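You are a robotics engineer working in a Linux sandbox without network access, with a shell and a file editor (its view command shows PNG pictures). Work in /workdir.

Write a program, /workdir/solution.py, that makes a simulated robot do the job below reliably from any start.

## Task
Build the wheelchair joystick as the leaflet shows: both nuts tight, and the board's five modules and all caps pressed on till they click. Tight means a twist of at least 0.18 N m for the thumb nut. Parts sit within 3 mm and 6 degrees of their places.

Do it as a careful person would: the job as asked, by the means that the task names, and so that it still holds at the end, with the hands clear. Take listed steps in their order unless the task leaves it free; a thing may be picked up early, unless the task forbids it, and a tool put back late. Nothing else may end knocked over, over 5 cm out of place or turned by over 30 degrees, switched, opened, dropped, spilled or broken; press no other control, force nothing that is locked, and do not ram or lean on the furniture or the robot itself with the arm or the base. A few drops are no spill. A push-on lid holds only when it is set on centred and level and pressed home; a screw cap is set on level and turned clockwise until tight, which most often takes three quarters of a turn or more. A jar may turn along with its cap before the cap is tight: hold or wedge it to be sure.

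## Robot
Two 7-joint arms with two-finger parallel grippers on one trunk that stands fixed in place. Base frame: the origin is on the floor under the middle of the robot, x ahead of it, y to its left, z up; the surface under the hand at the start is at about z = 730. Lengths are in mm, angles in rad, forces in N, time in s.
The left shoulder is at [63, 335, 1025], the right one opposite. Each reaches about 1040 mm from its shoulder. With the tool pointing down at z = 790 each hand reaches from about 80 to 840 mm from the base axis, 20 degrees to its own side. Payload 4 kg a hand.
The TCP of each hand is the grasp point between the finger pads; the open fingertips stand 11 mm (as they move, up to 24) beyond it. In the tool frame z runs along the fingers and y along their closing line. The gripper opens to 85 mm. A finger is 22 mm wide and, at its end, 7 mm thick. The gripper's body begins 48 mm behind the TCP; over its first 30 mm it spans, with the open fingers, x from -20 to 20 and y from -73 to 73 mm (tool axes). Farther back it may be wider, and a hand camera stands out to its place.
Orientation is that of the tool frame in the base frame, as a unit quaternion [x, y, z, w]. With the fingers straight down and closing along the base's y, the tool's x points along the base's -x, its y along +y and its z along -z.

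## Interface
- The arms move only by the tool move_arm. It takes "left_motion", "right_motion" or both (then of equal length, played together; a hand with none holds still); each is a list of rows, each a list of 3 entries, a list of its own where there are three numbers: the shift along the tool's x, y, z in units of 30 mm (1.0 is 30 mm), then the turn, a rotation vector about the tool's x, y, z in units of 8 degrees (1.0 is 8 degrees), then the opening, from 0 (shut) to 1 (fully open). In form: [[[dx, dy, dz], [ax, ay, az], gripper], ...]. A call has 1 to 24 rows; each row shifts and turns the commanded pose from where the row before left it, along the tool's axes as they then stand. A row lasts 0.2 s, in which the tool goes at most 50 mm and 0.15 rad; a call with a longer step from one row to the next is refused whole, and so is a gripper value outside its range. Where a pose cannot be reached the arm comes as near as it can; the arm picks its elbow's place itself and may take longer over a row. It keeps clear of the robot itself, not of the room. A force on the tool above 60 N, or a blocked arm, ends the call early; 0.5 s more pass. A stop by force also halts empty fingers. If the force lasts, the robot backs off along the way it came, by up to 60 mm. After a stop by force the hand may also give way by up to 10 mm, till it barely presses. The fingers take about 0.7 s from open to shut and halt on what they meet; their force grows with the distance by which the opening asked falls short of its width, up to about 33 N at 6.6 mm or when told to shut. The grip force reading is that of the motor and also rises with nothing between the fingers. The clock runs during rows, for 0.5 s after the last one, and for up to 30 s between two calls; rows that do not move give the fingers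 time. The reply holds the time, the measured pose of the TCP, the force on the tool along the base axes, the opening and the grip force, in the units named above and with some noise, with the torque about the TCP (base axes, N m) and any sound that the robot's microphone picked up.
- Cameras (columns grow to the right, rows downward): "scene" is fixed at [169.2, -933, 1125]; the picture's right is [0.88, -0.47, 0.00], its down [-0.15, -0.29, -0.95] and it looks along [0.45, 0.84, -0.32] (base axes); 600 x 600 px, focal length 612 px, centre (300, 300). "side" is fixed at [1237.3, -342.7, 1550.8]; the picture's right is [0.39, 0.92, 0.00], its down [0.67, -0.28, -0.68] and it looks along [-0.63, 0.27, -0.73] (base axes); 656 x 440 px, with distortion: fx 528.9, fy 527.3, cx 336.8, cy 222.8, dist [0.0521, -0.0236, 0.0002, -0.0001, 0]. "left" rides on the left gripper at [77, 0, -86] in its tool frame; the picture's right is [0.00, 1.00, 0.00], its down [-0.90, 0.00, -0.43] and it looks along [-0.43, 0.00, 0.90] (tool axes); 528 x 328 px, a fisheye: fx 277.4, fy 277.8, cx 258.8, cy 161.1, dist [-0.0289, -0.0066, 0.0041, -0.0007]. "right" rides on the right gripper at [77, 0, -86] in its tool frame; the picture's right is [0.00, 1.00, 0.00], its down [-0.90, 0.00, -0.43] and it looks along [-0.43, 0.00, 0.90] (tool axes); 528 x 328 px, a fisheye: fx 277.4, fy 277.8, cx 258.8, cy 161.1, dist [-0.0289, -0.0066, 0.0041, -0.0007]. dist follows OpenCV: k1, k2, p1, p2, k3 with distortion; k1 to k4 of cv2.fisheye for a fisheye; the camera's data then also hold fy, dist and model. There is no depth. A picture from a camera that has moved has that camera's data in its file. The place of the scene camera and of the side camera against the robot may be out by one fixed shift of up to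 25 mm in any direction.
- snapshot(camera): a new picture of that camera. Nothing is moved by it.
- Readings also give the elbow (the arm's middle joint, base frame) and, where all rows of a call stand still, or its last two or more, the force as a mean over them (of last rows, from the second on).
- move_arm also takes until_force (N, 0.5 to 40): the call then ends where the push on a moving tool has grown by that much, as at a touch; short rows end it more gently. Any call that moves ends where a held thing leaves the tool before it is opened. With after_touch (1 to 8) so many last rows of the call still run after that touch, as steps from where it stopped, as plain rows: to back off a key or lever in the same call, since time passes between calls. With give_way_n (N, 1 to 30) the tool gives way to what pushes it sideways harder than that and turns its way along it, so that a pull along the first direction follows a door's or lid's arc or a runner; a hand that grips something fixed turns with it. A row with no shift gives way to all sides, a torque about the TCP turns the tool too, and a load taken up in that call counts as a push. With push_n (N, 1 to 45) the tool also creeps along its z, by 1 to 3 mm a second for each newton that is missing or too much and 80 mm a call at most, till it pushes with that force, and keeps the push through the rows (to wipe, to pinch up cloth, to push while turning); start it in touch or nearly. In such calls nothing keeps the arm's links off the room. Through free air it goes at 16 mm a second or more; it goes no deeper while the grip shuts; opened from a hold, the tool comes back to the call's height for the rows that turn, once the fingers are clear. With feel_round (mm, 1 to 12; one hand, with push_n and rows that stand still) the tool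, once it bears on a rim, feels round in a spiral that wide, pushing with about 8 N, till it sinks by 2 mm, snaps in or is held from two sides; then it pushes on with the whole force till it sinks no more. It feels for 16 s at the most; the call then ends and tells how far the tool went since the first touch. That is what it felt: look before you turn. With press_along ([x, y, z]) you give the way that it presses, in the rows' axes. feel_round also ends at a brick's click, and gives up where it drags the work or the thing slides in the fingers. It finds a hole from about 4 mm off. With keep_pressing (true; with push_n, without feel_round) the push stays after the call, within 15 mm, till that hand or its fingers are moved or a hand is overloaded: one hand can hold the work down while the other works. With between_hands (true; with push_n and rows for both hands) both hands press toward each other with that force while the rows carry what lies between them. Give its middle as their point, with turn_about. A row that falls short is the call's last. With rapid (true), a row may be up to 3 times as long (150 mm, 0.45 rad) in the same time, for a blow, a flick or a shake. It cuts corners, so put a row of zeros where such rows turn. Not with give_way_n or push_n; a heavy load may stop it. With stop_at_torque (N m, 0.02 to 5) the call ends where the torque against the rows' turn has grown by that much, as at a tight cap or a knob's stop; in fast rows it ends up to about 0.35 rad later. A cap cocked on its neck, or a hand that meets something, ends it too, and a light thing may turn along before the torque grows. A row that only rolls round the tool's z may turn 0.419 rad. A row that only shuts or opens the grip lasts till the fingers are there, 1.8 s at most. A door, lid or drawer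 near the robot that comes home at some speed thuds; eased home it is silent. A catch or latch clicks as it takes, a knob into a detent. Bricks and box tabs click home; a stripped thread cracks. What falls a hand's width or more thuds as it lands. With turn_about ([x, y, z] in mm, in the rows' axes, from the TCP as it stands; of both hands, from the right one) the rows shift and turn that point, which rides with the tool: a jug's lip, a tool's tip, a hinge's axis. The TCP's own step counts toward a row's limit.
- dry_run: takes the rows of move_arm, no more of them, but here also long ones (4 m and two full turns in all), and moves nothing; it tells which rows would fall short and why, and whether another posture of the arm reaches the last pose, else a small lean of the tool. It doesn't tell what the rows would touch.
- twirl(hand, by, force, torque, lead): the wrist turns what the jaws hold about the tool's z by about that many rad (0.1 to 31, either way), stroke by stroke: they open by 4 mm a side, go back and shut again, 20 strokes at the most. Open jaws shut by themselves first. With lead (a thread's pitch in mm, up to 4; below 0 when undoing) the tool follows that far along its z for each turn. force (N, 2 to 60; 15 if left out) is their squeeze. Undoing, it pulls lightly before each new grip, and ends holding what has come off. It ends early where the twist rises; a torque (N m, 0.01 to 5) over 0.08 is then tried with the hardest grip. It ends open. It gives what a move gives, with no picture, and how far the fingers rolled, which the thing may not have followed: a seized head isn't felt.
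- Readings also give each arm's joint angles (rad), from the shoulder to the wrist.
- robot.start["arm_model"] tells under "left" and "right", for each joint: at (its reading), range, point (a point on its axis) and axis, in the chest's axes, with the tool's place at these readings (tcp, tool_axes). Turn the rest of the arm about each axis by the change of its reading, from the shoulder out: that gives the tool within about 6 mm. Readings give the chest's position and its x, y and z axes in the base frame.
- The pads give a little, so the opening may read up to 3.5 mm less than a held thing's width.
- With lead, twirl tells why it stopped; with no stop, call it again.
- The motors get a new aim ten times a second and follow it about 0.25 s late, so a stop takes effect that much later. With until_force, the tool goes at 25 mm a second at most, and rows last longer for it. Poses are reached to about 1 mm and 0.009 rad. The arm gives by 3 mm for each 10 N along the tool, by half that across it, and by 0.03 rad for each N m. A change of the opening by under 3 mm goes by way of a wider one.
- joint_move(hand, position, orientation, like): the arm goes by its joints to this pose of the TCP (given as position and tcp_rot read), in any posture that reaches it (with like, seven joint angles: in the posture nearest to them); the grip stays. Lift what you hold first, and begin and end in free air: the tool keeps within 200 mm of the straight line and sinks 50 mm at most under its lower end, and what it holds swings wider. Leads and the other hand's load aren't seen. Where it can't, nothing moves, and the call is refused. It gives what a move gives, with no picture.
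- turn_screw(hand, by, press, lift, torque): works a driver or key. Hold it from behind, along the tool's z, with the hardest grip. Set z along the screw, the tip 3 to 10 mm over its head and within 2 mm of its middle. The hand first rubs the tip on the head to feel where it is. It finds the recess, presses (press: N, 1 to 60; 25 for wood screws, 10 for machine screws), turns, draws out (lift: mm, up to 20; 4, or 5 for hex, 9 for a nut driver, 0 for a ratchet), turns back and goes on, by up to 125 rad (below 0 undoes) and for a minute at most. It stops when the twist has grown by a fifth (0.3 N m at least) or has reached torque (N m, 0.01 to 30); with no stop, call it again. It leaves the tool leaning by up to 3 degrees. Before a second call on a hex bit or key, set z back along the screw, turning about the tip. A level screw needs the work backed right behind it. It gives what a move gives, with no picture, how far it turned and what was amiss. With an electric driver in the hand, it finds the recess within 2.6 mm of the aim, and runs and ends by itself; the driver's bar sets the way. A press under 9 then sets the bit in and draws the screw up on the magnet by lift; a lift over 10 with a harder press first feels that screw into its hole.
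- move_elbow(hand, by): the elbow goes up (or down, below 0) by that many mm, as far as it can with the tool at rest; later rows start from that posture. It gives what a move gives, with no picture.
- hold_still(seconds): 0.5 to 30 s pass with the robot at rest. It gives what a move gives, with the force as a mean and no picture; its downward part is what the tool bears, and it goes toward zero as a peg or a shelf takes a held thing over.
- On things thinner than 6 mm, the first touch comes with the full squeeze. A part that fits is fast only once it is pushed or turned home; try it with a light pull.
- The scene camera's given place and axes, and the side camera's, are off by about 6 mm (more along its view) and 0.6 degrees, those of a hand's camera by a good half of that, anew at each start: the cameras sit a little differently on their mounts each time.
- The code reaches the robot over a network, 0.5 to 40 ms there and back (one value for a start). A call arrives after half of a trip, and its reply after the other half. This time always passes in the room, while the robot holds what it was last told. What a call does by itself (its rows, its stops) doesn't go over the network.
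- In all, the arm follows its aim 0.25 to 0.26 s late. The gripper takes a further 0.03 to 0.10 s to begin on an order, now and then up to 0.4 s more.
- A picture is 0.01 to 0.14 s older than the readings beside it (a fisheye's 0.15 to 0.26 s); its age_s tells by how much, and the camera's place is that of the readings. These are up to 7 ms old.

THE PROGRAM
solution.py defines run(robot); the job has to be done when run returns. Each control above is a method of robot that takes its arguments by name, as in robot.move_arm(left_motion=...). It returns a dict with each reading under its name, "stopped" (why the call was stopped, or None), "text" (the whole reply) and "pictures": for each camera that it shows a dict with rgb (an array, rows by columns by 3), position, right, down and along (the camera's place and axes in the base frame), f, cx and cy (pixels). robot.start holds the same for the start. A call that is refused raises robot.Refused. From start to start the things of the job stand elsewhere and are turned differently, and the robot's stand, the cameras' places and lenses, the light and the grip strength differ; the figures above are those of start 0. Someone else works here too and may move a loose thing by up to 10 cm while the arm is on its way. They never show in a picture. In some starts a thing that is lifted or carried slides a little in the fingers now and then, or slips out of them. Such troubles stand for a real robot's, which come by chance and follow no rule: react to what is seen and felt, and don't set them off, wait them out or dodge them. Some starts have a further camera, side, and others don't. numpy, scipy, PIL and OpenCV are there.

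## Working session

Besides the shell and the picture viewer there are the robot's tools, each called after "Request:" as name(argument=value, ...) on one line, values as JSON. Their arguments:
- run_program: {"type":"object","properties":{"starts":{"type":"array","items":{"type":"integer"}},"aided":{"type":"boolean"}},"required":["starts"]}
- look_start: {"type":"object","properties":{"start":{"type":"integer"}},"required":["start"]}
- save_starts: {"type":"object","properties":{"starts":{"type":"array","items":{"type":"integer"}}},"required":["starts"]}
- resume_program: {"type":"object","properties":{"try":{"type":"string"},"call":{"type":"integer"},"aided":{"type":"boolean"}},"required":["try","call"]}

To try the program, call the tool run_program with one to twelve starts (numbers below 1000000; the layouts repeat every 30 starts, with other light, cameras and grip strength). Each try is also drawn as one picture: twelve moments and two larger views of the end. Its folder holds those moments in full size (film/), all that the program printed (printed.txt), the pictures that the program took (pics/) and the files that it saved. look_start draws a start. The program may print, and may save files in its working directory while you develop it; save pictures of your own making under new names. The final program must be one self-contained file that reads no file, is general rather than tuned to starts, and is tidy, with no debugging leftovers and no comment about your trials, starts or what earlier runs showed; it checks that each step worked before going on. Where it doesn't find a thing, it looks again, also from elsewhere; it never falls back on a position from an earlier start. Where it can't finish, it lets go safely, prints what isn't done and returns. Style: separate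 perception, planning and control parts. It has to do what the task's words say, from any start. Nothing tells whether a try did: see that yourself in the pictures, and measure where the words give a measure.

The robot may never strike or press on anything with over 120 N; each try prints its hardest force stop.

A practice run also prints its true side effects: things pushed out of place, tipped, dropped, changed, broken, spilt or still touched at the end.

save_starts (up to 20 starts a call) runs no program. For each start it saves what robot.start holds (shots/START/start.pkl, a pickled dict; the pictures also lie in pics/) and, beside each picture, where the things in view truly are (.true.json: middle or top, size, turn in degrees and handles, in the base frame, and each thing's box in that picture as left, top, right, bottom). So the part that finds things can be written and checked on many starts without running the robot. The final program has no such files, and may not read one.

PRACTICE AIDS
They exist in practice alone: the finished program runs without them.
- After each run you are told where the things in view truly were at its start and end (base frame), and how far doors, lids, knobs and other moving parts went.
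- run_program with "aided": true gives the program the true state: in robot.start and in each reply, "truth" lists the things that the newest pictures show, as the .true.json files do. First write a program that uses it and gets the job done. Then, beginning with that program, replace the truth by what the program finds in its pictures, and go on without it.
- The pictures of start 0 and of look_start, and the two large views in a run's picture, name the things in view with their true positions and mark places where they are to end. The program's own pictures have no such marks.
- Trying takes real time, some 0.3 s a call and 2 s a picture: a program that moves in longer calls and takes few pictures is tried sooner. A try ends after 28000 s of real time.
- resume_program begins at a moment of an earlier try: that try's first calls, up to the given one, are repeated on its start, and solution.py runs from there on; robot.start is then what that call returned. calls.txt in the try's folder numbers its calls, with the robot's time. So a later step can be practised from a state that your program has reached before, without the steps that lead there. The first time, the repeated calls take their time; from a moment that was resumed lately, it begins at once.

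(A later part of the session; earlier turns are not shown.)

```bash
cd /workdir && cat src/32_find.py src/36_fallen.py
```

```text
# ======================================================================================
# Perception: finding things on the table
# ======================================================================================

SEEN = 0.78     # the likeness from which a thing counts as seen
FAINT = 0.6     # the likeness that will do for a try, once nothing better has turned up


def correlate(image, template):
    return cv2.matchTemplate(np.ascontiguousarray(image, np.float32), np.ascontiguousarray(template, np.float32),
                             cv2.TM_CCORR)


def likeness(picture, valid, template, support, least=0.7):
    """For every shift of template over picture, how alike the two are on support: 1 is the same."""
    picture, energy = picture * valid[..., None], (template ** 2).sum(-1)
    expected = np.maximum(correlate(valid, energy), least * energy.sum())
    return 2 * correlate(picture, template) / (correlate((picture ** 2).sum(-1), support) + expected + 1e-6)


def likeness_before(behind, picture, valid, template, support, cover):
    """The same before a background that is not table; cover is the share of each cell that the template fills."""
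    change, behind, template = (picture - behind) * valid[..., None], behind * valid[..., None], template * cover[..., None]
    common = correlate(change, template) - correlate((change * behind).sum(-1), cover ** 2)
    expected = (correlate(0.3 + 0.7 * valid, (template ** 2).sum(-1)) + correlate((behind ** 2).sum(-1), cover ** 4)
                - 2 * correlate(behind, template * cover[..., None] ** 2))
    return 2 * common / (correlate((change ** 2).sum(-1), support) + expected + 0.004 * cover.sum() + 1e-6)


def as_seen(shares, softness, table):
    """The features of colours, given as shares of the table's, once they have been blurred and clipped."""
    return features(np.minimum(blur(shares, softness) * table, BRIGHTEST) / np.minimum(table, BRIGHTEST))


def template_of(shape, T, eye, points, cell, softness, light=1.0, table=TABLE_TOP):
    """The features of shape at T on a grid of points, the cells on it or close to it, and those on it.

    light is the share of the light that falls on the shape, table the colour that the table has in the picture.
    """
    _, colour, owner = render([(shape, T)], eye, unit(points - eye).reshape(-1, 3))
    colour, covered = (colour / TABLE_TOP).reshape(points.shape), (owner == 0).reshape(points.shape[:2])
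    shadow = np.where(covered[..., None], light, 1 - 0.3 * blur(covered, 3 / cell)[..., None])
    near = ndimage.distance_transform_edt(~covered) < 1.5 + 3.5 / cell
    return as_seen(colour * shadow, softness, table), near, covered


def background(view, ground, points, softness, table):
    """The features that the ground should have on a grid of points, and the light on it in the picture."""
    _, colour, owner = render(ground, view.eye, unit(points - view.eye).reshape(-1, 3))
    colour, pixels = (colour / TABLE_TOP).reshape(points.shape), view.project(points)
    on = (owner >= 0).reshape(points.shape[:2]) & view.shows(pixels)
    light = np.median(view.sample(view.rgb, pixels)[on] / table / colour[on], 0) if on.any() else np.ones(3)
    light = np.clip(light.mean(), 0.6, 1.1) * np.clip(light / (light.mean() + 1e-6), 0.9, 1.1)
    return as_seen(colour * np.where(on[..., None], light, 1), softness, table), light


def grid(middle, cell, half_x, half_y):
    x, y = np.meshgrid(np.arange(-half_x, half_x + 1), np.arange(-half_y, half_y + 1), indexing="ij")
    return middle + cell * np.stack([x, y, 0 * x], -1)


def summit(scores):
    """The index of the highest score, to a fraction of a cell."""
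    i, j = np.unravel_index(scores.argmax(), scores.shape)
    padded = np.pad(scores, 1, mode="reflect")
    lines = padded[i:i + 3, j + 1], padded[i + 1, j:j + 3]
    return np.array([i, j]) + [0.5 * (a - c) / min(a - 2 * b + c, -1e-6) for a, b, c in lines]


def match(view, shape, poses, reach, others=(), light=1.0, ground=()):
    """The likeness and the pose, of the poses shifted by up to reach, at which view shows shape best.

    others are shapes that may hide it, ground those that it may lie on.
    """
    middle, eye = np.mean([apply(T, shape.middle) for T in poses], 0), view.eye
    pixel = np.linalg.norm(middle - eye) / view.focal[0]
    cell = max(pixel, shape.radius / 55)
    outline = np.vstack([apply(T, shape.points[::5]) for T in poses]) - eye
    extent = np.abs(eye + outline * (middle[2] - eye[2]) / np.minimum(outline[:, 2:], -20) - middle).max(0)
    slack = math.ceil(reach / cell)
    points = grid(middle, cell, *(np.minimum((extent[:2] + 4) / cell, 110).astype(int) + 3 + slack))
    pixels = view.project(points)
    valid = view.shows(pixels)
    if not valid.any():
        return 0.0, poses[0]
    hidden = render(others, eye, unit(points - eye).reshape(-1, 3))[2].reshape(valid.shape) >= 0
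    valid &= ~ndimage.binary_dilation(hidden, iterations=2)
    picture, inner, best = view.sample(view.features, pixels), points[slack:-slack, slack:-slack], (0.0, poses[0])
    softness, table = 0.9 * pixel / cell, view.table_at(middle)
    if ground:
        behind, light = background(view, ground, points, softness, table)
    for T in poses:
        template, support, covered = template_of(shape, T, eye, inner, cell, softness, light, table)
        if ground:
            scores = likeness_before(behind, picture, valid, template, support, np.sqrt(blur(covered, softness)))
        else:
            scores = likeness(picture, valid, template, support, 0.3 if shape.radius > LARGE else 0.6)
        if scores.max() > best[0]:
            best = float(scores.max()), shifted(T, [*(summit(scores) - slack) * cell, 0])
    return best


def turned_about_middle(shape, T, angles):
    pivot = pose(*apply(T, shape.middle))
    return [pivot @ pose(yaw=angle) @ inverse(pivot) @ T for angle in angles]


def yaw_step(shape):
    return float(np.clip(4.5 / shape.radius, 0.05, 0.4))


class Map:
    """The table from above, put together from the steepest of several views of each place."""

    CELL = 2.5

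    def __init__(self, views, middle, half_size):
        self.points = grid(np.array([*middle[:2], TABLE + 10]), self.CELL, *(int(h / self.CELL) for h in half_size))
        self.views, self.picture = views, np.zeros(self.points.shape, np.float32)
        self.source, steepest = np.full(self.points.shape[:2], -1), np.full(self.points.shape[:2], 0.4)
        self.white = np.zeros(self.source.shape, bool)
        for index, view in enumerate(views):
            pixels, steepness = view.project(self.points), unit(view.eye - self.points)[..., 2]
            better = view.shows(pixels) & (steepness > steepest)
            self.picture[better] = view.sample(view.features, pixels)[better]
            self.white[better] = view.sample(view.rgb, pixels)[better].min(-1) > BRIGHTEST - 6
            self.source[better], steepest[better] = index, steepness[better]
        self.valid = self.source >= 0

    def blank(self, shapes):
        """Takes things that are known out of the map."""
        for index, view in enumerate(self.views):
            own = np.nonzero(self.source == index)
            covered = render(shapes, view.eye, unit(self.points[own] - view.eye))[2] >= 0
            self.valid[own[0][covered], own[1][covered]] = False

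    def clutter(self, radius):
        """For each cell, how much of the ring just beyond that radius round it is not bare table."""
        half = int((radius + 32) / self.CELL)
        away = np.linalg.norm(grid(np.zeros(3), self.CELL, half, half), axis=-1)
        ring = (away > radius + 8) & (away < radius + 32)
        marked = np.clip(np.linalg.norm(self.picture, axis=-1) / 0.2 - 0.4, 0, 1) * self.valid
        return correlate(np.pad(marked, half), ring) / (correlate(np.pad(self.valid, half), ring) + 1)

    def candidates(self, thing, stance, count):
        """The poses at which the map looks most like the thing, lying in that stance, with the clutter there."""
        shape, half = thing.shape, int(thing.shape.radius / self.CELL) + 4
        stance = shifted(stance, [*-apply(stance, shape.middle)[:2], 0])
        poses = [pose(yaw=yaw) @ stance for yaw in np.arange(0, thing.repeat(stance) or 1e-3, 1.5 * yaw_step(shape))]
        points, eye = grid(np.array([0, 0, TABLE]), self.CELL, half, half), np.array([0, 0, 5000.0])
        picture, valid = np.pad(self.picture, ((half, half), (half, half), (0, 0))), np.pad(self.valid, half)
        scores = np.array([likeness(picture, valid, *template_of(shape, T, eye, points, self.CELL, 0.7)[:2]) for T in poses])
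        clutter = self.clutter(shape.radius)
        best = scores.max(0) - 0.45 * clutter
        peaks = np.argwhere((best == ndimage.maximum_filter(best, 9)) & (best > 0.2))
        return [(shifted(poses[scores[:, i, j].argmax()], [*self.points[i, j, :2], 0]), clutter[i, j])
                for i, j in sorted(peaks, key=lambda peak: -best[tuple(peak)])[:count]]

    def blobs(self):
        """The places of small marks on otherwise bare table, the plainest first."""
        marks = np.minimum(np.linalg.norm(self.picture, axis=-1), 0.25)
        valid = ndimage.binary_erosion(self.valid, iterations=4)
        middle, round_about = (blur(marks * valid, sigma) / (blur(valid, sigma) + 0.1) for sigma in (2, 12))
        plain = middle - 2 * round_about
        peaks = np.argwhere((plain == ndimage.maximum_filter(plain, 21)) & (plain > 0.015))
        return [self.points[i, j] for i, j in sorted(peaks, key=lambda peak: -plain[tuple(peak)])]

    def leaflet(self):
        """The pose of the leaflet: a printed band of its width, with bare table before and beside its foot."""
        printed = np.where(self.valid, np.minimum(np.linalg.norm(self.picture, axis=-1) / 0.16 + self.white, 1), 0.5)
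        printed = blur(printed, 1)[::2, ::2]
        points, best = grid(np.zeros(3), 2 * self.CELL, 56, 56), (-1, None)
        for yaw in np.arange(-0.9, 0.9, 0.02):
            behind, beside, _ = np.moveaxis(apply(pose(yaw=-yaw), points), -1, 0)
            within, strip = np.abs(beside) < LEAFLET_WIDTH / 2, np.abs(beside) < LEAFLET_WIDTH / 2 + 35
            regions = ((1, within & (behind > 0) & (behind < 110)), (-0.7, within & (behind < 0) & (behind > -25)),
                       (-0.3, strip & ~within & (behind > 0) & (behind < 60)))
            scores = correlate(np.pad(printed, 56, constant_values=0.5), sum(w * r / r.sum() for w, r in regions))
            if scores.max() > best[0]:
                x, y = self.points[0, 0, :2] + 2 * self.CELL * summit(scores)
                best = scores.max(), pose(x, y, TABLE, yaw) @ tilted(LEAFLET_LEAN)
        return best[1]


def steepest_views(views, point, count):
    seen = [view for view in views if view.shows(view.project(point[None]))[0]]
    return sorted(seen, key=lambda view: unit(point - view.eye)[2])[:count]


def examine(views, thing, T, others):
    """The likeness and the pose of a thing near the rough pose T, from the two best of the views.

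    Missing edges take from the likeness; edges in the right places add to it, if the thing is large or near.
    """
    shape, repeat, step = thing.shape, thing.repeat(T), yaw_step(thing.shape)
    angles = [flip + turn for flip in ((0, math.pi) if repeat > 4 else (0,))
              for turn in ((-step, 0, step) if repeat else (0,))]
    poses, best, large = turned_about_middle(shape, T, angles), (0.0, T), shape.radius > LARGE
    for view in steepest_views(views, apply(T, shape.middle), 2):
        score, found = match(view, shape, poses, 8 + 0.25 * shape.radius, others)
        if score > FAINT - 0.15 * large:
            surplus, near = fit([view], shape, found, others)[1] - 0.55, np.linalg.norm(found[:3, 3] - view.eye) < 320
            score += surplus * (0.8 if surplus < 0 or large else 0.3 * near)
        best = max(best, (score, found), key=lambda guess: guess[0])
    return best


def guesses_for(table, thing, known):
    """The likeness and the pose of the thing at each place where the map suggests it."""
    guesses = []
    for rank, stance in enumerate(thing.stances()):
        for T, clutter in table.candidates(thing, stance, 3 if rank else 5):
            score, T = examine(table.views, thing, T, known)
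            guesses.append((score - 0.2 * max(0, clutter - 0.15) - 0.05 * bool(rank) - 0.06 * thing.doubts(T), T))
    return guesses


def search(table, scene, wanted, bar=SEEN):
    """Gives poses to those of the wanted things that the map shows: the large ones first, then the rest."""
    wanted = sorted(wanted, key=lambda thing: -thing.shape.radius)
    small = [thing for thing in wanted if thing.shape.radius < 40]
    for group in [[thing] for thing in wanted if thing not in small] + [small] * bool(small):
        known = scene.shapes()
        table.blank(known)
        places, best = [], {}
        for row, thing in enumerate(group):
            for score, T in guesses_for(table, thing, known):
                middle = apply(T, thing.shape.middle)[:2]
                column = next((i for i, place in enumerate(places) if math.dist(place, middle) < 15), len(places))
                places += [middle] * (column == len(places))
                if score > best.get((row, column), (bar,))[0]:
                    best[row, column] = score, T
        scores = np.zeros((len(group), len(places)))
        for key, (score, _) in best.items():
            scores[key] = score - bar + 0.05
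        for row, column in zip(*linear_sum_assignment(scores, maximize=True)):
            if (row, column) in best:
                group[row].pose = best[row, column][1]
        scene.note_rest()


def hints(table, scene, part):
    """Up to five places on the table that are worth a closer look for a part that was not found."""
    table.blank(scene.shapes())
    guesses = sorted(guesses_for(table, part, scene.shapes()), key=lambda guess: -guess[0])
    likely, marked = ([at for at in places if cv2.pointPolygonTest(scene.area, at[:2], True) > -250]
                      for places in ([T[:3, 3] for _, T in guesses], table.blobs()))
    places = []
    for at in marked[:1] + likely[:1] + marked[1:3] + likely[1:]:
        if all(math.dist(at, place) > 60 for place in places):
            places.append(at)
    return places[:5]
# ======================================================================================
# Perception: parts that have fallen onto the assembly
# ======================================================================================

PERCHED = 0.6               # the likeness from which a part counts as seen on the assembly
FAINTLY_PERCHED = 0.45      # the likeness that will do for a try, once nothing better has turned up


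def sighted(views, shape, T, reach, others, ground):
    """The likeness of shape, turned as in T, in the views, and the pose at which their lines of sight to it meet."""
    found = [match(view, shape, [T], reach, others, ground=ground) for view in views]
    middle, scores = apply(T, shape.middle), np.array([score for score, _ in found])
    across = [np.eye(3) - np.outer(*[unit(apply(at, shape.middle) - view.eye)] * 2) for view, (_, at) in zip(views, found)]
    shifts = [at[:3, 3] - T[:3, 3] for _, at in found]
    shift = np.linalg.solve(sum(w * A for w, A in zip(scores ** 3, across)) + 1e-4 * np.eye(3),
                            sum(w * A @ b for w, A, b in zip(scores ** 3, across, shifts)))
    misses = np.array([np.linalg.norm(A @ (shift - b)) for A, b in zip(across, shifts)])
    if not TABLE < middle[2] + shift[2] < TABLE + 130:
        return 0.0, T
    return np.mean(scores / (1 + (misses / (3 + shape.radius / 10)) ** 2)), shifted(T, shift)


def climb(views, shape, T, others, ground):
    """Turns shape about its middle, in ever smaller steps, as long as the views agree better; likeness and pose."""
    reach = 5 + shape.radius / 10
    best = sighted(views, shape, T, reach, others, ground)
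    for step in np.array([2, 2, 1, 1, 0.5]) * min(0.15, 8 / shape.radius):
        for axis in np.vstack([np.eye(3), -np.eye(3)]):
            pivot = best[1] @ pose(*shape.middle)
            turned = pivot @ rigid(turn=step * axis) @ pose(*-shape.middle)
            best = max(best, sighted(views, shape, turned, reach, others, ground), key=lambda guess: guess[0])
    return best


def find_perched(views, scene, part):
    """The likeness and the pose of a part that lies on the assembly or leans against it, from several views."""
    shape, base, others = part.shape, scene.base, scene.shapes(scene.base, part)
    ground, guesses = [(base.shape, base.pose)], []
    height = min(part.seat[2, 3], 48) + shape.middle[2] + 0.1 * shape.radius
    for x, turn in itertools.product((-80, 0, 80), part.tumbles()):
        T = shifted(turn, apply(base.pose, (x, 0, height)) - apply(turn, shape.middle))
        poses = turned_about_middle(shape, T, np.arange(0, part.repeat(T) or 1e-3, 1.5 * yaw_step(shape)))
        guesses += [match(view, shape, poses, 48, others, ground=ground) for view in views]
    for keep, improve in ((12, lambda T: sighted(views, shape, T, 20 + shape.radius / 5, others, ground)),
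                          (3, lambda T: climb(views, shape, T, others, ground))):
        guesses = [improve(T) for _, T in sorted(guesses, key=lambda guess: -guess[0])[:keep]]
    score, T = max(guesses, key=lambda guess: guess[0])
    fitted, share = fit(views, shape, T, others, (2, 2, 3, 0.1, 0.1, 0.1), pose(*apply(T, shape.middle)))
    return (score + share) / 2, fitted if share > 0.4 else T
```

```bash
cd /workdir && cat src/34_measure.py src/60_control.py
```

```text
# ======================================================================================
# Perception: fine measuring by edges, and calibration of the hand cameras
# ======================================================================================

@dataclass
class Edges:
    """Visible edge points of a shape in one view, and where the picture has them."""
    view: View
    points: np.ndarray
    normals: np.ndarray
    contrast: np.ndarray
    pixels: np.ndarray
    weights: np.ndarray = None

    def errors(self, camera_from_shape):
        return ((self.view.pixels(apply(camera_from_shape, self.points)) - self.pixels) * self.normals).sum(1)


def visible_edges(view, shape, T, others=()):
    """The edges of shape at T that view should show, with the change of colour across each."""
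    eye = view.eye
    points, tangents = shape.edges(apply(inverse(T), eye))
    world = apply(T, points)
    pixels = view.project(world)
    along = view.project(world + 0.1 * tangents @ T[:3, :3].T) - pixels
    distance = np.linalg.norm(world - eye, axis=1)
    seen = view.shows(pixels) & (np.linalg.norm(along, axis=1) * distance > 0.03 * view.focal[0])
    points, pixels, distance = points[seen], pixels[seen], distance[seen]
    normals = unit(along[seen]) @ np.array([[0.0, 1.0], [-1.0, 0.0]])
    rays = view.rays((pixels + np.array([-0.15, 0.15, -1.2, 1.2])[:, None, None] * normals).reshape(-1, 2))
    depth, colour, owner = render([(shape, T), *others], eye, rays)
    colour = np.minimum(colour, BRIGHTEST * TABLE_TOP / view.table_at(apply(T, shape.middle)))
    depth, colour, owner = depth.reshape(4, -1), colour.reshape(4, len(points), 3), owner.reshape(4, -1)
    own = (np.abs(depth[:2] - distance) < 1.5) & (owner[:2] == 0)
    keep = own.any(0) & (depth[:2].min(0) > distance - 1.5)
    keep &= (np.abs(depth[0] - depth[1]) > 3) | (np.linalg.norm(colour[1] - colour[0], axis=1) > 4)
    contrast = (colour[1] - colour[0] + colour[3] - colour[2]) / 2
    return Edges(view, points[keep], normals[keep], contrast[keep], pixels[keep])


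def snap_edges(edges, reach):
    """Moves each edge point to the best matching edge of the picture within reach pixels."""
    steps = np.arange(-reach - 1, reach + 1.01, 0.5)
    normals = edges.normals[:, None, None]
    sideways = normals[..., ::-1] * [1, -1] * np.array([-1.0, 0.0, 1.0])[:, None]
    taps = edges.pixels[:, None, None] + normals * steps[:, None, None] + sideways
    profile = edges.view.sample(edges.view.rgb, taps).mean(2)
    gradient = profile[:, 2:] - profile[:, :-2]
    trust = np.clip((np.linalg.norm(edges.contrast, axis=1, keepdims=True) - 25) / 50, 0, 0.85)
    signed = (gradient * unit(edges.contrast)[:, None]).sum(-1)
    unsigned = np.linalg.norm(gradient, axis=-1) * np.where(signed < 0, 1 - trust, 1)
    strength = trust * np.maximum(signed, 0) + (1 - trust) * unsigned
    left, mid, right, offsets = strength[:, :-2], strength[:, 1:-1], strength[:, 2:], steps[2:-2]
    merit = np.where((mid > left) & (mid >= right), np.sqrt(mid) * np.exp(-0.5 * (offsets / reach) ** 2), 0)
    best = np.arange(len(merit)), merit.argmax(1)
    curvature = np.minimum(left[best] - 2 * mid[best] + right[best], -1e-6)
    offset = offsets[best[1]] + 0.25 * np.clip((left[best] - right[best]) / curvature, -1, 1)
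    weights = np.where(merit[best] > 0, np.clip((mid[best] - 2.5) / 18, 0, 1), 0)
    return replace(edges, pixels=edges.pixels + offset[:, None] * edges.normals, weights=weights)


def robust_solve(errors, weights, spread, scale, start):
    """Parameters near start that make errors(parameters) small; spread is how far each may be from zero."""
    x, here = start.copy(), errors(start)
    steps = np.minimum(spread, 1.0) * 1e-3
    slope = np.column_stack([(errors(x + d) - here) / h for d, h in zip(np.diag(steps), steps)])
    for _ in range(4):
        trust = weights / (1 + (here / scale) ** 2) ** 2
        normal = slope.T @ (slope * trust[:, None]) + np.diag(1 / spread ** 2)
        x -= np.linalg.solve(normal, slope.T @ (trust * here) + x / spread ** 2)
        here = errors(x)
    return x, here


ON_TABLE = (5, 5, 0, 0, 0, 0.2)


def fit(views, shape, T, others=(), spread=ON_TABLE, pivot=None, reaches=(3, 2, 1.5)):
    """Fits shape to the edges of the views by shifts and turns in the frame pivot, within spread.

    Returns the pose and the share of the shape's strong edges that the pictures have there.
    """
    pivot = pose(*T[:3, 3]) if pivot is None else pivot
    spread, local, x, share = np.maximum(spread, 1e-5), inverse(pivot) @ T, np.zeros(6), 0.0

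    def errors(x):
        moved = pivot @ rigid(x[:3], x[3:]) @ local
        return np.concatenate([edges.errors(inverse(edges.view.pose) @ moved) for edges in found])

    for reach in reaches:
        found = [visible_edges(view, shape, T, others) for view in views]
        found = [snap_edges(edges, reach) for edges in found if len(edges.points) >= 12]
        if not found:
            return T, 0.0
        weights = np.concatenate([edges.weights for edges in found])
        x, residuals = robust_solve(errors, weights, spread, reach / 2.5, x)
        T = pivot @ rigid(x[:3], x[3:]) @ local
        expected = np.minimum(np.linalg.norm(np.vstack([edges.contrast for edges in found]), axis=1), 80) + 1
        share = np.average((np.abs(residuals) < 1) & (weights > 0.2), weights=expected)
    return T, share


def calibrate(views, things):
    """Adjusts the camera's mount, and the poses of things, till the views of that camera agree."""
    mount, nominal = views[0].mount, Mount().pose
    sightings = []
    for view, thing in itertools.product(views, things):
        if np.linalg.norm(view.eye - thing.pose[:3, 3]) < 420:
            others = [(other.shape, other.pose) for other in things if other is not thing]
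            score, T = match(view, thing.shape, [thing.pose], 15, others)
            if score > 0.75:
                sightings.append((view, thing, T, others))
    seen = [thing for thing in things if sum(thing is sighting[1] for sighting in sightings) > 1]
    sightings = [sighting for sighting in sightings if sighting[1] in seen]
    spread = np.array([6, 6, 6, 0.02, 0.02, 0.02] + [10, 10, 0.2] * len(seen))
    x, first = np.zeros(len(spread)), [thing.pose for thing in seen]

    def unpack(x):
        return nominal @ rigid(x[:3], x[3:6]), {
            thing: T @ pose(dx, dy, 0, yaw) for thing, T, (dx, dy, yaw) in zip(seen, first, x[6:].reshape(-1, 3))}

    def errors(x):
        mounted, poses = unpack(x)
        return np.concatenate([edges.errors(inverse(edges.view.tool @ mounted) @ poses[thing])
                               for thing, edges in found])

    for reach, scale in ((3, 8), (4, 2), (3, 1.2), (2, 0.8), (1.5, 0.6)):
        found = [(thing, visible_edges(view, thing.shape, T if scale > 5 else thing.pose, others))
                 for view, thing, T, others in sightings]
        found = [(thing, snap_edges(edges, reach)) for thing, edges in found if len(edges.points) > 12]
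        weights = np.concatenate([edges.weights for _, edges in found])
        x, residuals = robust_solve(errors, weights, spread, scale, x)
        mount.pose, poses = unpack(x)
        for thing in seen:
            thing.pose = poses[thing]
    return np.median(np.abs(residuals[weights > 0.3]))


def track_base(view, scene):
    """The pose of the base, which may have been pushed some way; None if the view does not show it well."""
    shape, others = scene.base.shape, scene.shapes(scene.base)
    _, T = match(view, shape, turned_about_middle(shape, scene.base.pose, np.linspace(-0.2, 0.2, 9)), 40, others)
    _, T = match(view, shape, turned_about_middle(shape, T, (-0.025, 0, 0.025)), 14, others)
    T, share = fit([view], shape, T, others, reaches=(5, 3, 2, 1.5))
    return T if share > 0.47 else None


def locate(view, scene, thing):
    """Measures a thing near where it is believed to be; None if it is not there."""
    shape, others, step = thing.shape, scene.shapes(thing), yaw_step(thing.shape)
    towards = apply(thing.pose, shape.middle) - view.eye

    def in_line(T):
        middle = apply(T, shape.middle)
        return shifted(T, view.eye + towards * (middle[2] - view.eye[2]) / towards[2] - middle)

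    if shape.radius < SMALL:
        families = [turned_about_middle(shape, stance, angles) for stance in thing.stances()
                    for angles in np.array_split(np.arange(0, thing.repeat(stance) or 1e-3, step / 2),
                                                 1 + (thing.repeat(stance) > 4))]
    else:
        rises = [TABLE + floor - thing.pose[2, 3] for floor in thing.floors] if len(thing.floors) > 1 else [0]
        angles = (-step, 0, step) if thing.repeat(thing.pose) else (0,)
        families = [turned_about_middle(shape, shifted(thing.pose, UP * rise), angles) for rise in rises]
    fits = []
    for family in families:
        score, T = match(view, shape, [in_line(T) for T in family], 14, others)
        if np.linalg.norm((apply(T, shape.middle) - apply(thing.pose, shape.middle))[:2]) > 10:
            score, T = match(view, shape, [T], 14, others)
        T, share = fit([view], shape, T, others, ON_TABLE if thing.repeat(T) else (5, 5, 0, 0, 0, 0))
        far = shape.radius > LARGE and math.dist(T[:2, 3], thing.pose[:2, 3]) > 8
        if share > 0.35 and score + share / 2 > 0.8 and not far:
            expected = T[:3, 2] @ (thing.uprightness * UP + thing.pose[:3, 2])
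            fits.append((share - 0.3 * math.log(1.01 - min(score, 1)) + 0.04 * expected, T))
    if not fits:
        return track_base(view, scene) if thing is scene.base else None
    return max(fits, key=lambda found: found[0])[1]


def still_there(view, scene, part):
    """Whether a part is where it was measured, seen with the fingers round it and in their shadow."""
    here, nearby = (match(view, part.shape, [part.pose], reach, scene.shapes(part), 0.8)[0] for reach in (1.5, 8))
    return here > 0.25 and nearby < max(0.65, here + 0.06)


def review(view, scene):
    """Checks the things that view should show well, and looks in it for those that are gone."""
    gone = []
    for thing in (*scene.loose(), scene.rest):
        if thing.pose is None or thing.perched or np.linalg.norm(thing.pose[:3, 3] - view.eye) > 340:
            continue
        points, others = apply(thing.pose, thing.shape.points[::7]), scene.shapes(thing)
        hidden = render(others, view.eye, unit(points - view.eye))[2] >= 0
        if np.mean(view.shows(view.project(points)) & ~hidden) > 0.75:
            score = match(view, thing.shape, [thing.pose], 8, others)[0]
            if score < 0.3 or score < 0.55 and fit([view], thing.shape, thing.pose, others)[1] < 0.7:
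                gone.append(thing)
    for thing in gone:
        thing.lose()
    for thing in gone:
        search(Map([view], thing.last_place, (130 + thing.shape.radius,) * 2), scene, [thing])
    return gone


def measure_seat(view, scene, part):
    """The pose of the seat of a part, and the direction in which it goes off that seat."""
    base = scene.base.pose
    if part.carrier is None:
        return base @ part.seat, UP
    carrier = scene.part(part.carrier)
    T, _ = fit([view], carrier.shape, base @ carrier.seat, scene.assembly(carrier),
               (0.4, 0.4, 0, 0.03, 0.03, 0) if part.on_stick else (0.7, 0.7, 0, 0, 0, 0.01), reaches=(4, 2, 1.5))
    return T @ inverse(carrier.seat) @ part.seat, T[:3, 2]


def on_its_seat(views, scene, part):
    """Whether the views show a part on its seat, or a nut anywhere on its thread."""
    for rise in np.arange(0, part.thread + 1, 4):
        seat = shifted(scene.base.pose @ part.seat, rise * UP)
        T, share = fit(views, part.shape, seat, scene.assembly(part), (2, 2, 1, 0, 0, 0.05 * bool(part.period)),
                       reaches=(4, 2, 1.5))
        if share > 0.38 and np.linalg.norm(T[:3, 3] - seat[:3, 3]) < 3:
            return True
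    return False


def measure_turned(view, scene, part):
    """The pose of a fitted part that is free to turn on its seat."""
    seat, others = scene.base.pose @ part.seat, scene.assembly(part)
    poses = [seat @ pose(yaw=yaw) for yaw in np.arange(0, part.period, 0.06)]
    T = match(view, part.shape, poses, 4, [other for other in others if other[1][2, 3] > seat[2, 3]])[1]
    return fit([view], part.shape, T, others)[0]
# ======================================================================================
# Control: the arms
# ======================================================================================

EASY_POSTURES = {"left": [-0.3, 0.25, 0.25, 1.8, -0.1, 1.1, 1.55], "right": [-0.8, 0.35, -0.4, 1.8, 0.1, 1.15, 1.3]}
GIVE = 0.55     # how far the aim of a tool lies beyond it for each newton of a steady push


class Setback(Exception):
    """A step did not work out; it can be tried again."""


@dataclass
class Load:
    part: Part
    hold: np.ndarray                # the part in the tool frame
    width: float
    place: np.ndarray               # a pose in which it could lie on the table
    askew: bool = False             # it has shifted in a way that is not known


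class Arm:
    """One arm with its gripper and camera. Moves start from the measured pose, so errors do not add up."""

    def __init__(self, robot, hand, readings):
        self.robot, self.hand, self.readings = robot, hand, readings
        self.mount, self.opening, self.load, self.sounds = Mount(), 85.0, None, []
        self.fell_short, self.strength = False, 0.0

    def reading(self, name):
        return np.array(self.readings[f"{self.hand}_{name}"], float)

    @property
    def pose(self):
        return rigid(self.reading("position"), Rotation.from_quat(self.reading("tcp_rot")).as_rotvec())

    @property
    def width(self):
        return float(self.reading("gripper_width"))

    @property
    def roll(self):
        return math.pi - SIDES[self.hand] * self.reading("joint angles")[6]

    @property
    def cramped(self):
        """Whether the arm has run into its limits, or its wrist has folded over and will do so."""
        return self.fell_short or (self.reading("joint angles")[5] < 0 and not self.load)

    @property
    def carried(self):
        return [(self.load.part.shape, self.load.hold)] if self.load else []

    @property
    def bodies(self):
        return hand_bodies(min(85, max(self.width, self.opening)), self.carried)

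    def row(self, shift=(0, 0, 0), turn=(0, 0, 0)):
        return [[float(v) / 30 for v in shift], [math.degrees(v) / 8 for v in turn], min(1.0, self.opening / 85)]

    def rows(self, poses, step):
        rows, here = [], self.pose
        for T in poses:
            start, way = here, inverse(here) @ T
            count = math.ceil(max(1, np.linalg.norm(way[:3, 3]) / step, np.linalg.norm(turn_of(way)) / 0.145))
            for share in np.arange(1, count + 1) / count:
                there = start @ rigid(way[:3, 3] * share, turn_of(way) * share)
                way_on, here = inverse(here) @ there, there
                rows.append(self.row(way_on[:3, 3], turn_of(way_on)))
        return rows

    def note(self, reply):
        """Takes in the reply to a move; tells why that was stopped, if it was."""
        self.readings.update(reply)
        self.strength = max(self.strength, float(self.reading("grip_force")))
        self.sounds += [sound for line in reply["text"].splitlines() if line.startswith("heard:")
                        for sound in ("snap", "pop", "crack") if sound in line]
        if self.load:
            self.check_load(reply["stopped"] or "")
        return reply["stopped"]

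    def play(self, rows, **options):
        """Plays rows and tells whether they were stopped."""
        return any(self.note(self.robot.move_arm(**{f"{self.hand}_motion": rows[first:first + 24]}, **options))
                   for first in range(0, len(rows), 24))

    def check_load(self, stopped):
        load = self.load
        if self.width < 2 or "left the tool" in stopped:
            self.load, load.part.last_place, load.part.dropped = None, self.pose[:3, 3], True
            raise Setback(f"the {load.part.name} slipped out of the fingers")
        if abs(self.width - load.width) > 1.8 and not load.askew:
            load.askew = load.part.dropped = True
            raise Setback(f"the {load.part.name} shifted in the fingers")

    def move(self, poses, step=48, rest=0):
        """Goes through the poses in free air and rests for so many rows."""
        if self.play(self.rows(poses, step) + [self.row()] * rest):
            raise Setback(f"the {self.hand} arm was stopped on its way")
        error = inverse(poses[-1]) @ self.pose
        if np.linalg.norm(error[:3, 3]) > 20 or np.linalg.norm(turn_of(error)) > 0.08:
            self.fell_short = True
            raise Setback(f"the {self.hand} arm fell short")

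    def unwind(self, T):
        """Rises to the height of T, goes there, and takes up an easy posture."""
        risen = shifted(self.pose, UP * max(0, T[2, 3] - self.pose[2, 3]))
        self.play(self.rows([risen, shifted(risen, T[:3, 3] - risen[:3, 3])], 40))
        self.fell_short = False
        self.note(self.robot.joint_move(hand=self.hand, position=T[:3, 3].tolist(), like=EASY_POSTURES[self.hand],
                                        orientation=Rotation.from_matrix(T[:3, :3]).as_quat().tolist()))

    def settle(self, T, within=0.45):
        """Comes to rest at T as exactly as the arm allows."""
        for _ in range(2):
            error = inverse(T) @ self.pose
            if np.linalg.norm(error[:2, 3]) < within and abs(error[2, 3]) < 2 and np.linalg.norm(turn_of(error)) < 0.005:
                return
            self.move([T], 20, rest=2)
        if np.linalg.norm(self.pose[:3, 3] - T[:3, 3]) > 3:
            raise Setback(f"the {self.hand} arm fell short")

    def advance(self, T, step, force):
        """Goes towards T till the push on the tool has grown by force; tells whether it did."""
        return self.play(self.rows([T], step), until_force=force)

    def press(self, rows, force, **options):
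        """Plays rows while pushing along the tool with that force, and takes back what the arm has given."""
        if not self.play(rows, push_n=force, **options):
            self.play([self.row((0, 0, -GIVE * force))])

    def feel_in(self):
        """Lets a held part that bears on a rim find its way in."""
        self.press([self.row()] * 2, 8, feel_round=5)

    def wiggle_in(self):
        """Frees a held part that binds, by small turns under a light push."""
        self.press([self.row(turn=(0, 0, turn)) for turn in (0.02, -0.02, -0.02, 0.02) * 3] + [self.row()], 8)

    def twist_in(self, angles, force):
        """Lets a held nut slide onto its stud, by turning it through the angles under a light push."""
        self.press([self.row(turn=(0, 0, angle / 8)) for angle in angles for _ in range(8)] + [self.row()], force)

    def set_opening(self, opening, rest=1):
        self.opening = opening
        self.play([self.row()] * rest)

    def let_go(self, opening):
        if self.load:
            self.load.part.last_place, self.load = self.pose[:3, 3], None
        self.set_opening(opening, 2)

    def turn(self, angle, opening, rest=0, **options):
        """Sets the opening, then rolls about the tool's axis; tells whether that was stopped."""
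        wait, self.opening = opening != self.opening, opening
        count = math.ceil(abs(angle) / 0.41)
        rows = [self.row()] * wait + [self.row(turn=(0, 0, angle / count))] * count + [self.row()] * rest
        return self.play(rows, **options)

    def meets_twist(self, torque, angle):
        """Tries to turn what is between the open fingers on by angle; tells whether it resisted with that torque."""
        stopped = self.note(self.robot.twirl(hand=self.hand, by=angle, force=60, torque=torque, lead=THREAD_PITCH))
        return "rose to the torque" in (stopped or "")

    def look(self):
        picture = self.robot.snapshot(camera=self.hand)["pictures"][self.hand]
        return View(picture, self.reading("position"), min(85.0, self.width), self.mount, self.carried)
```

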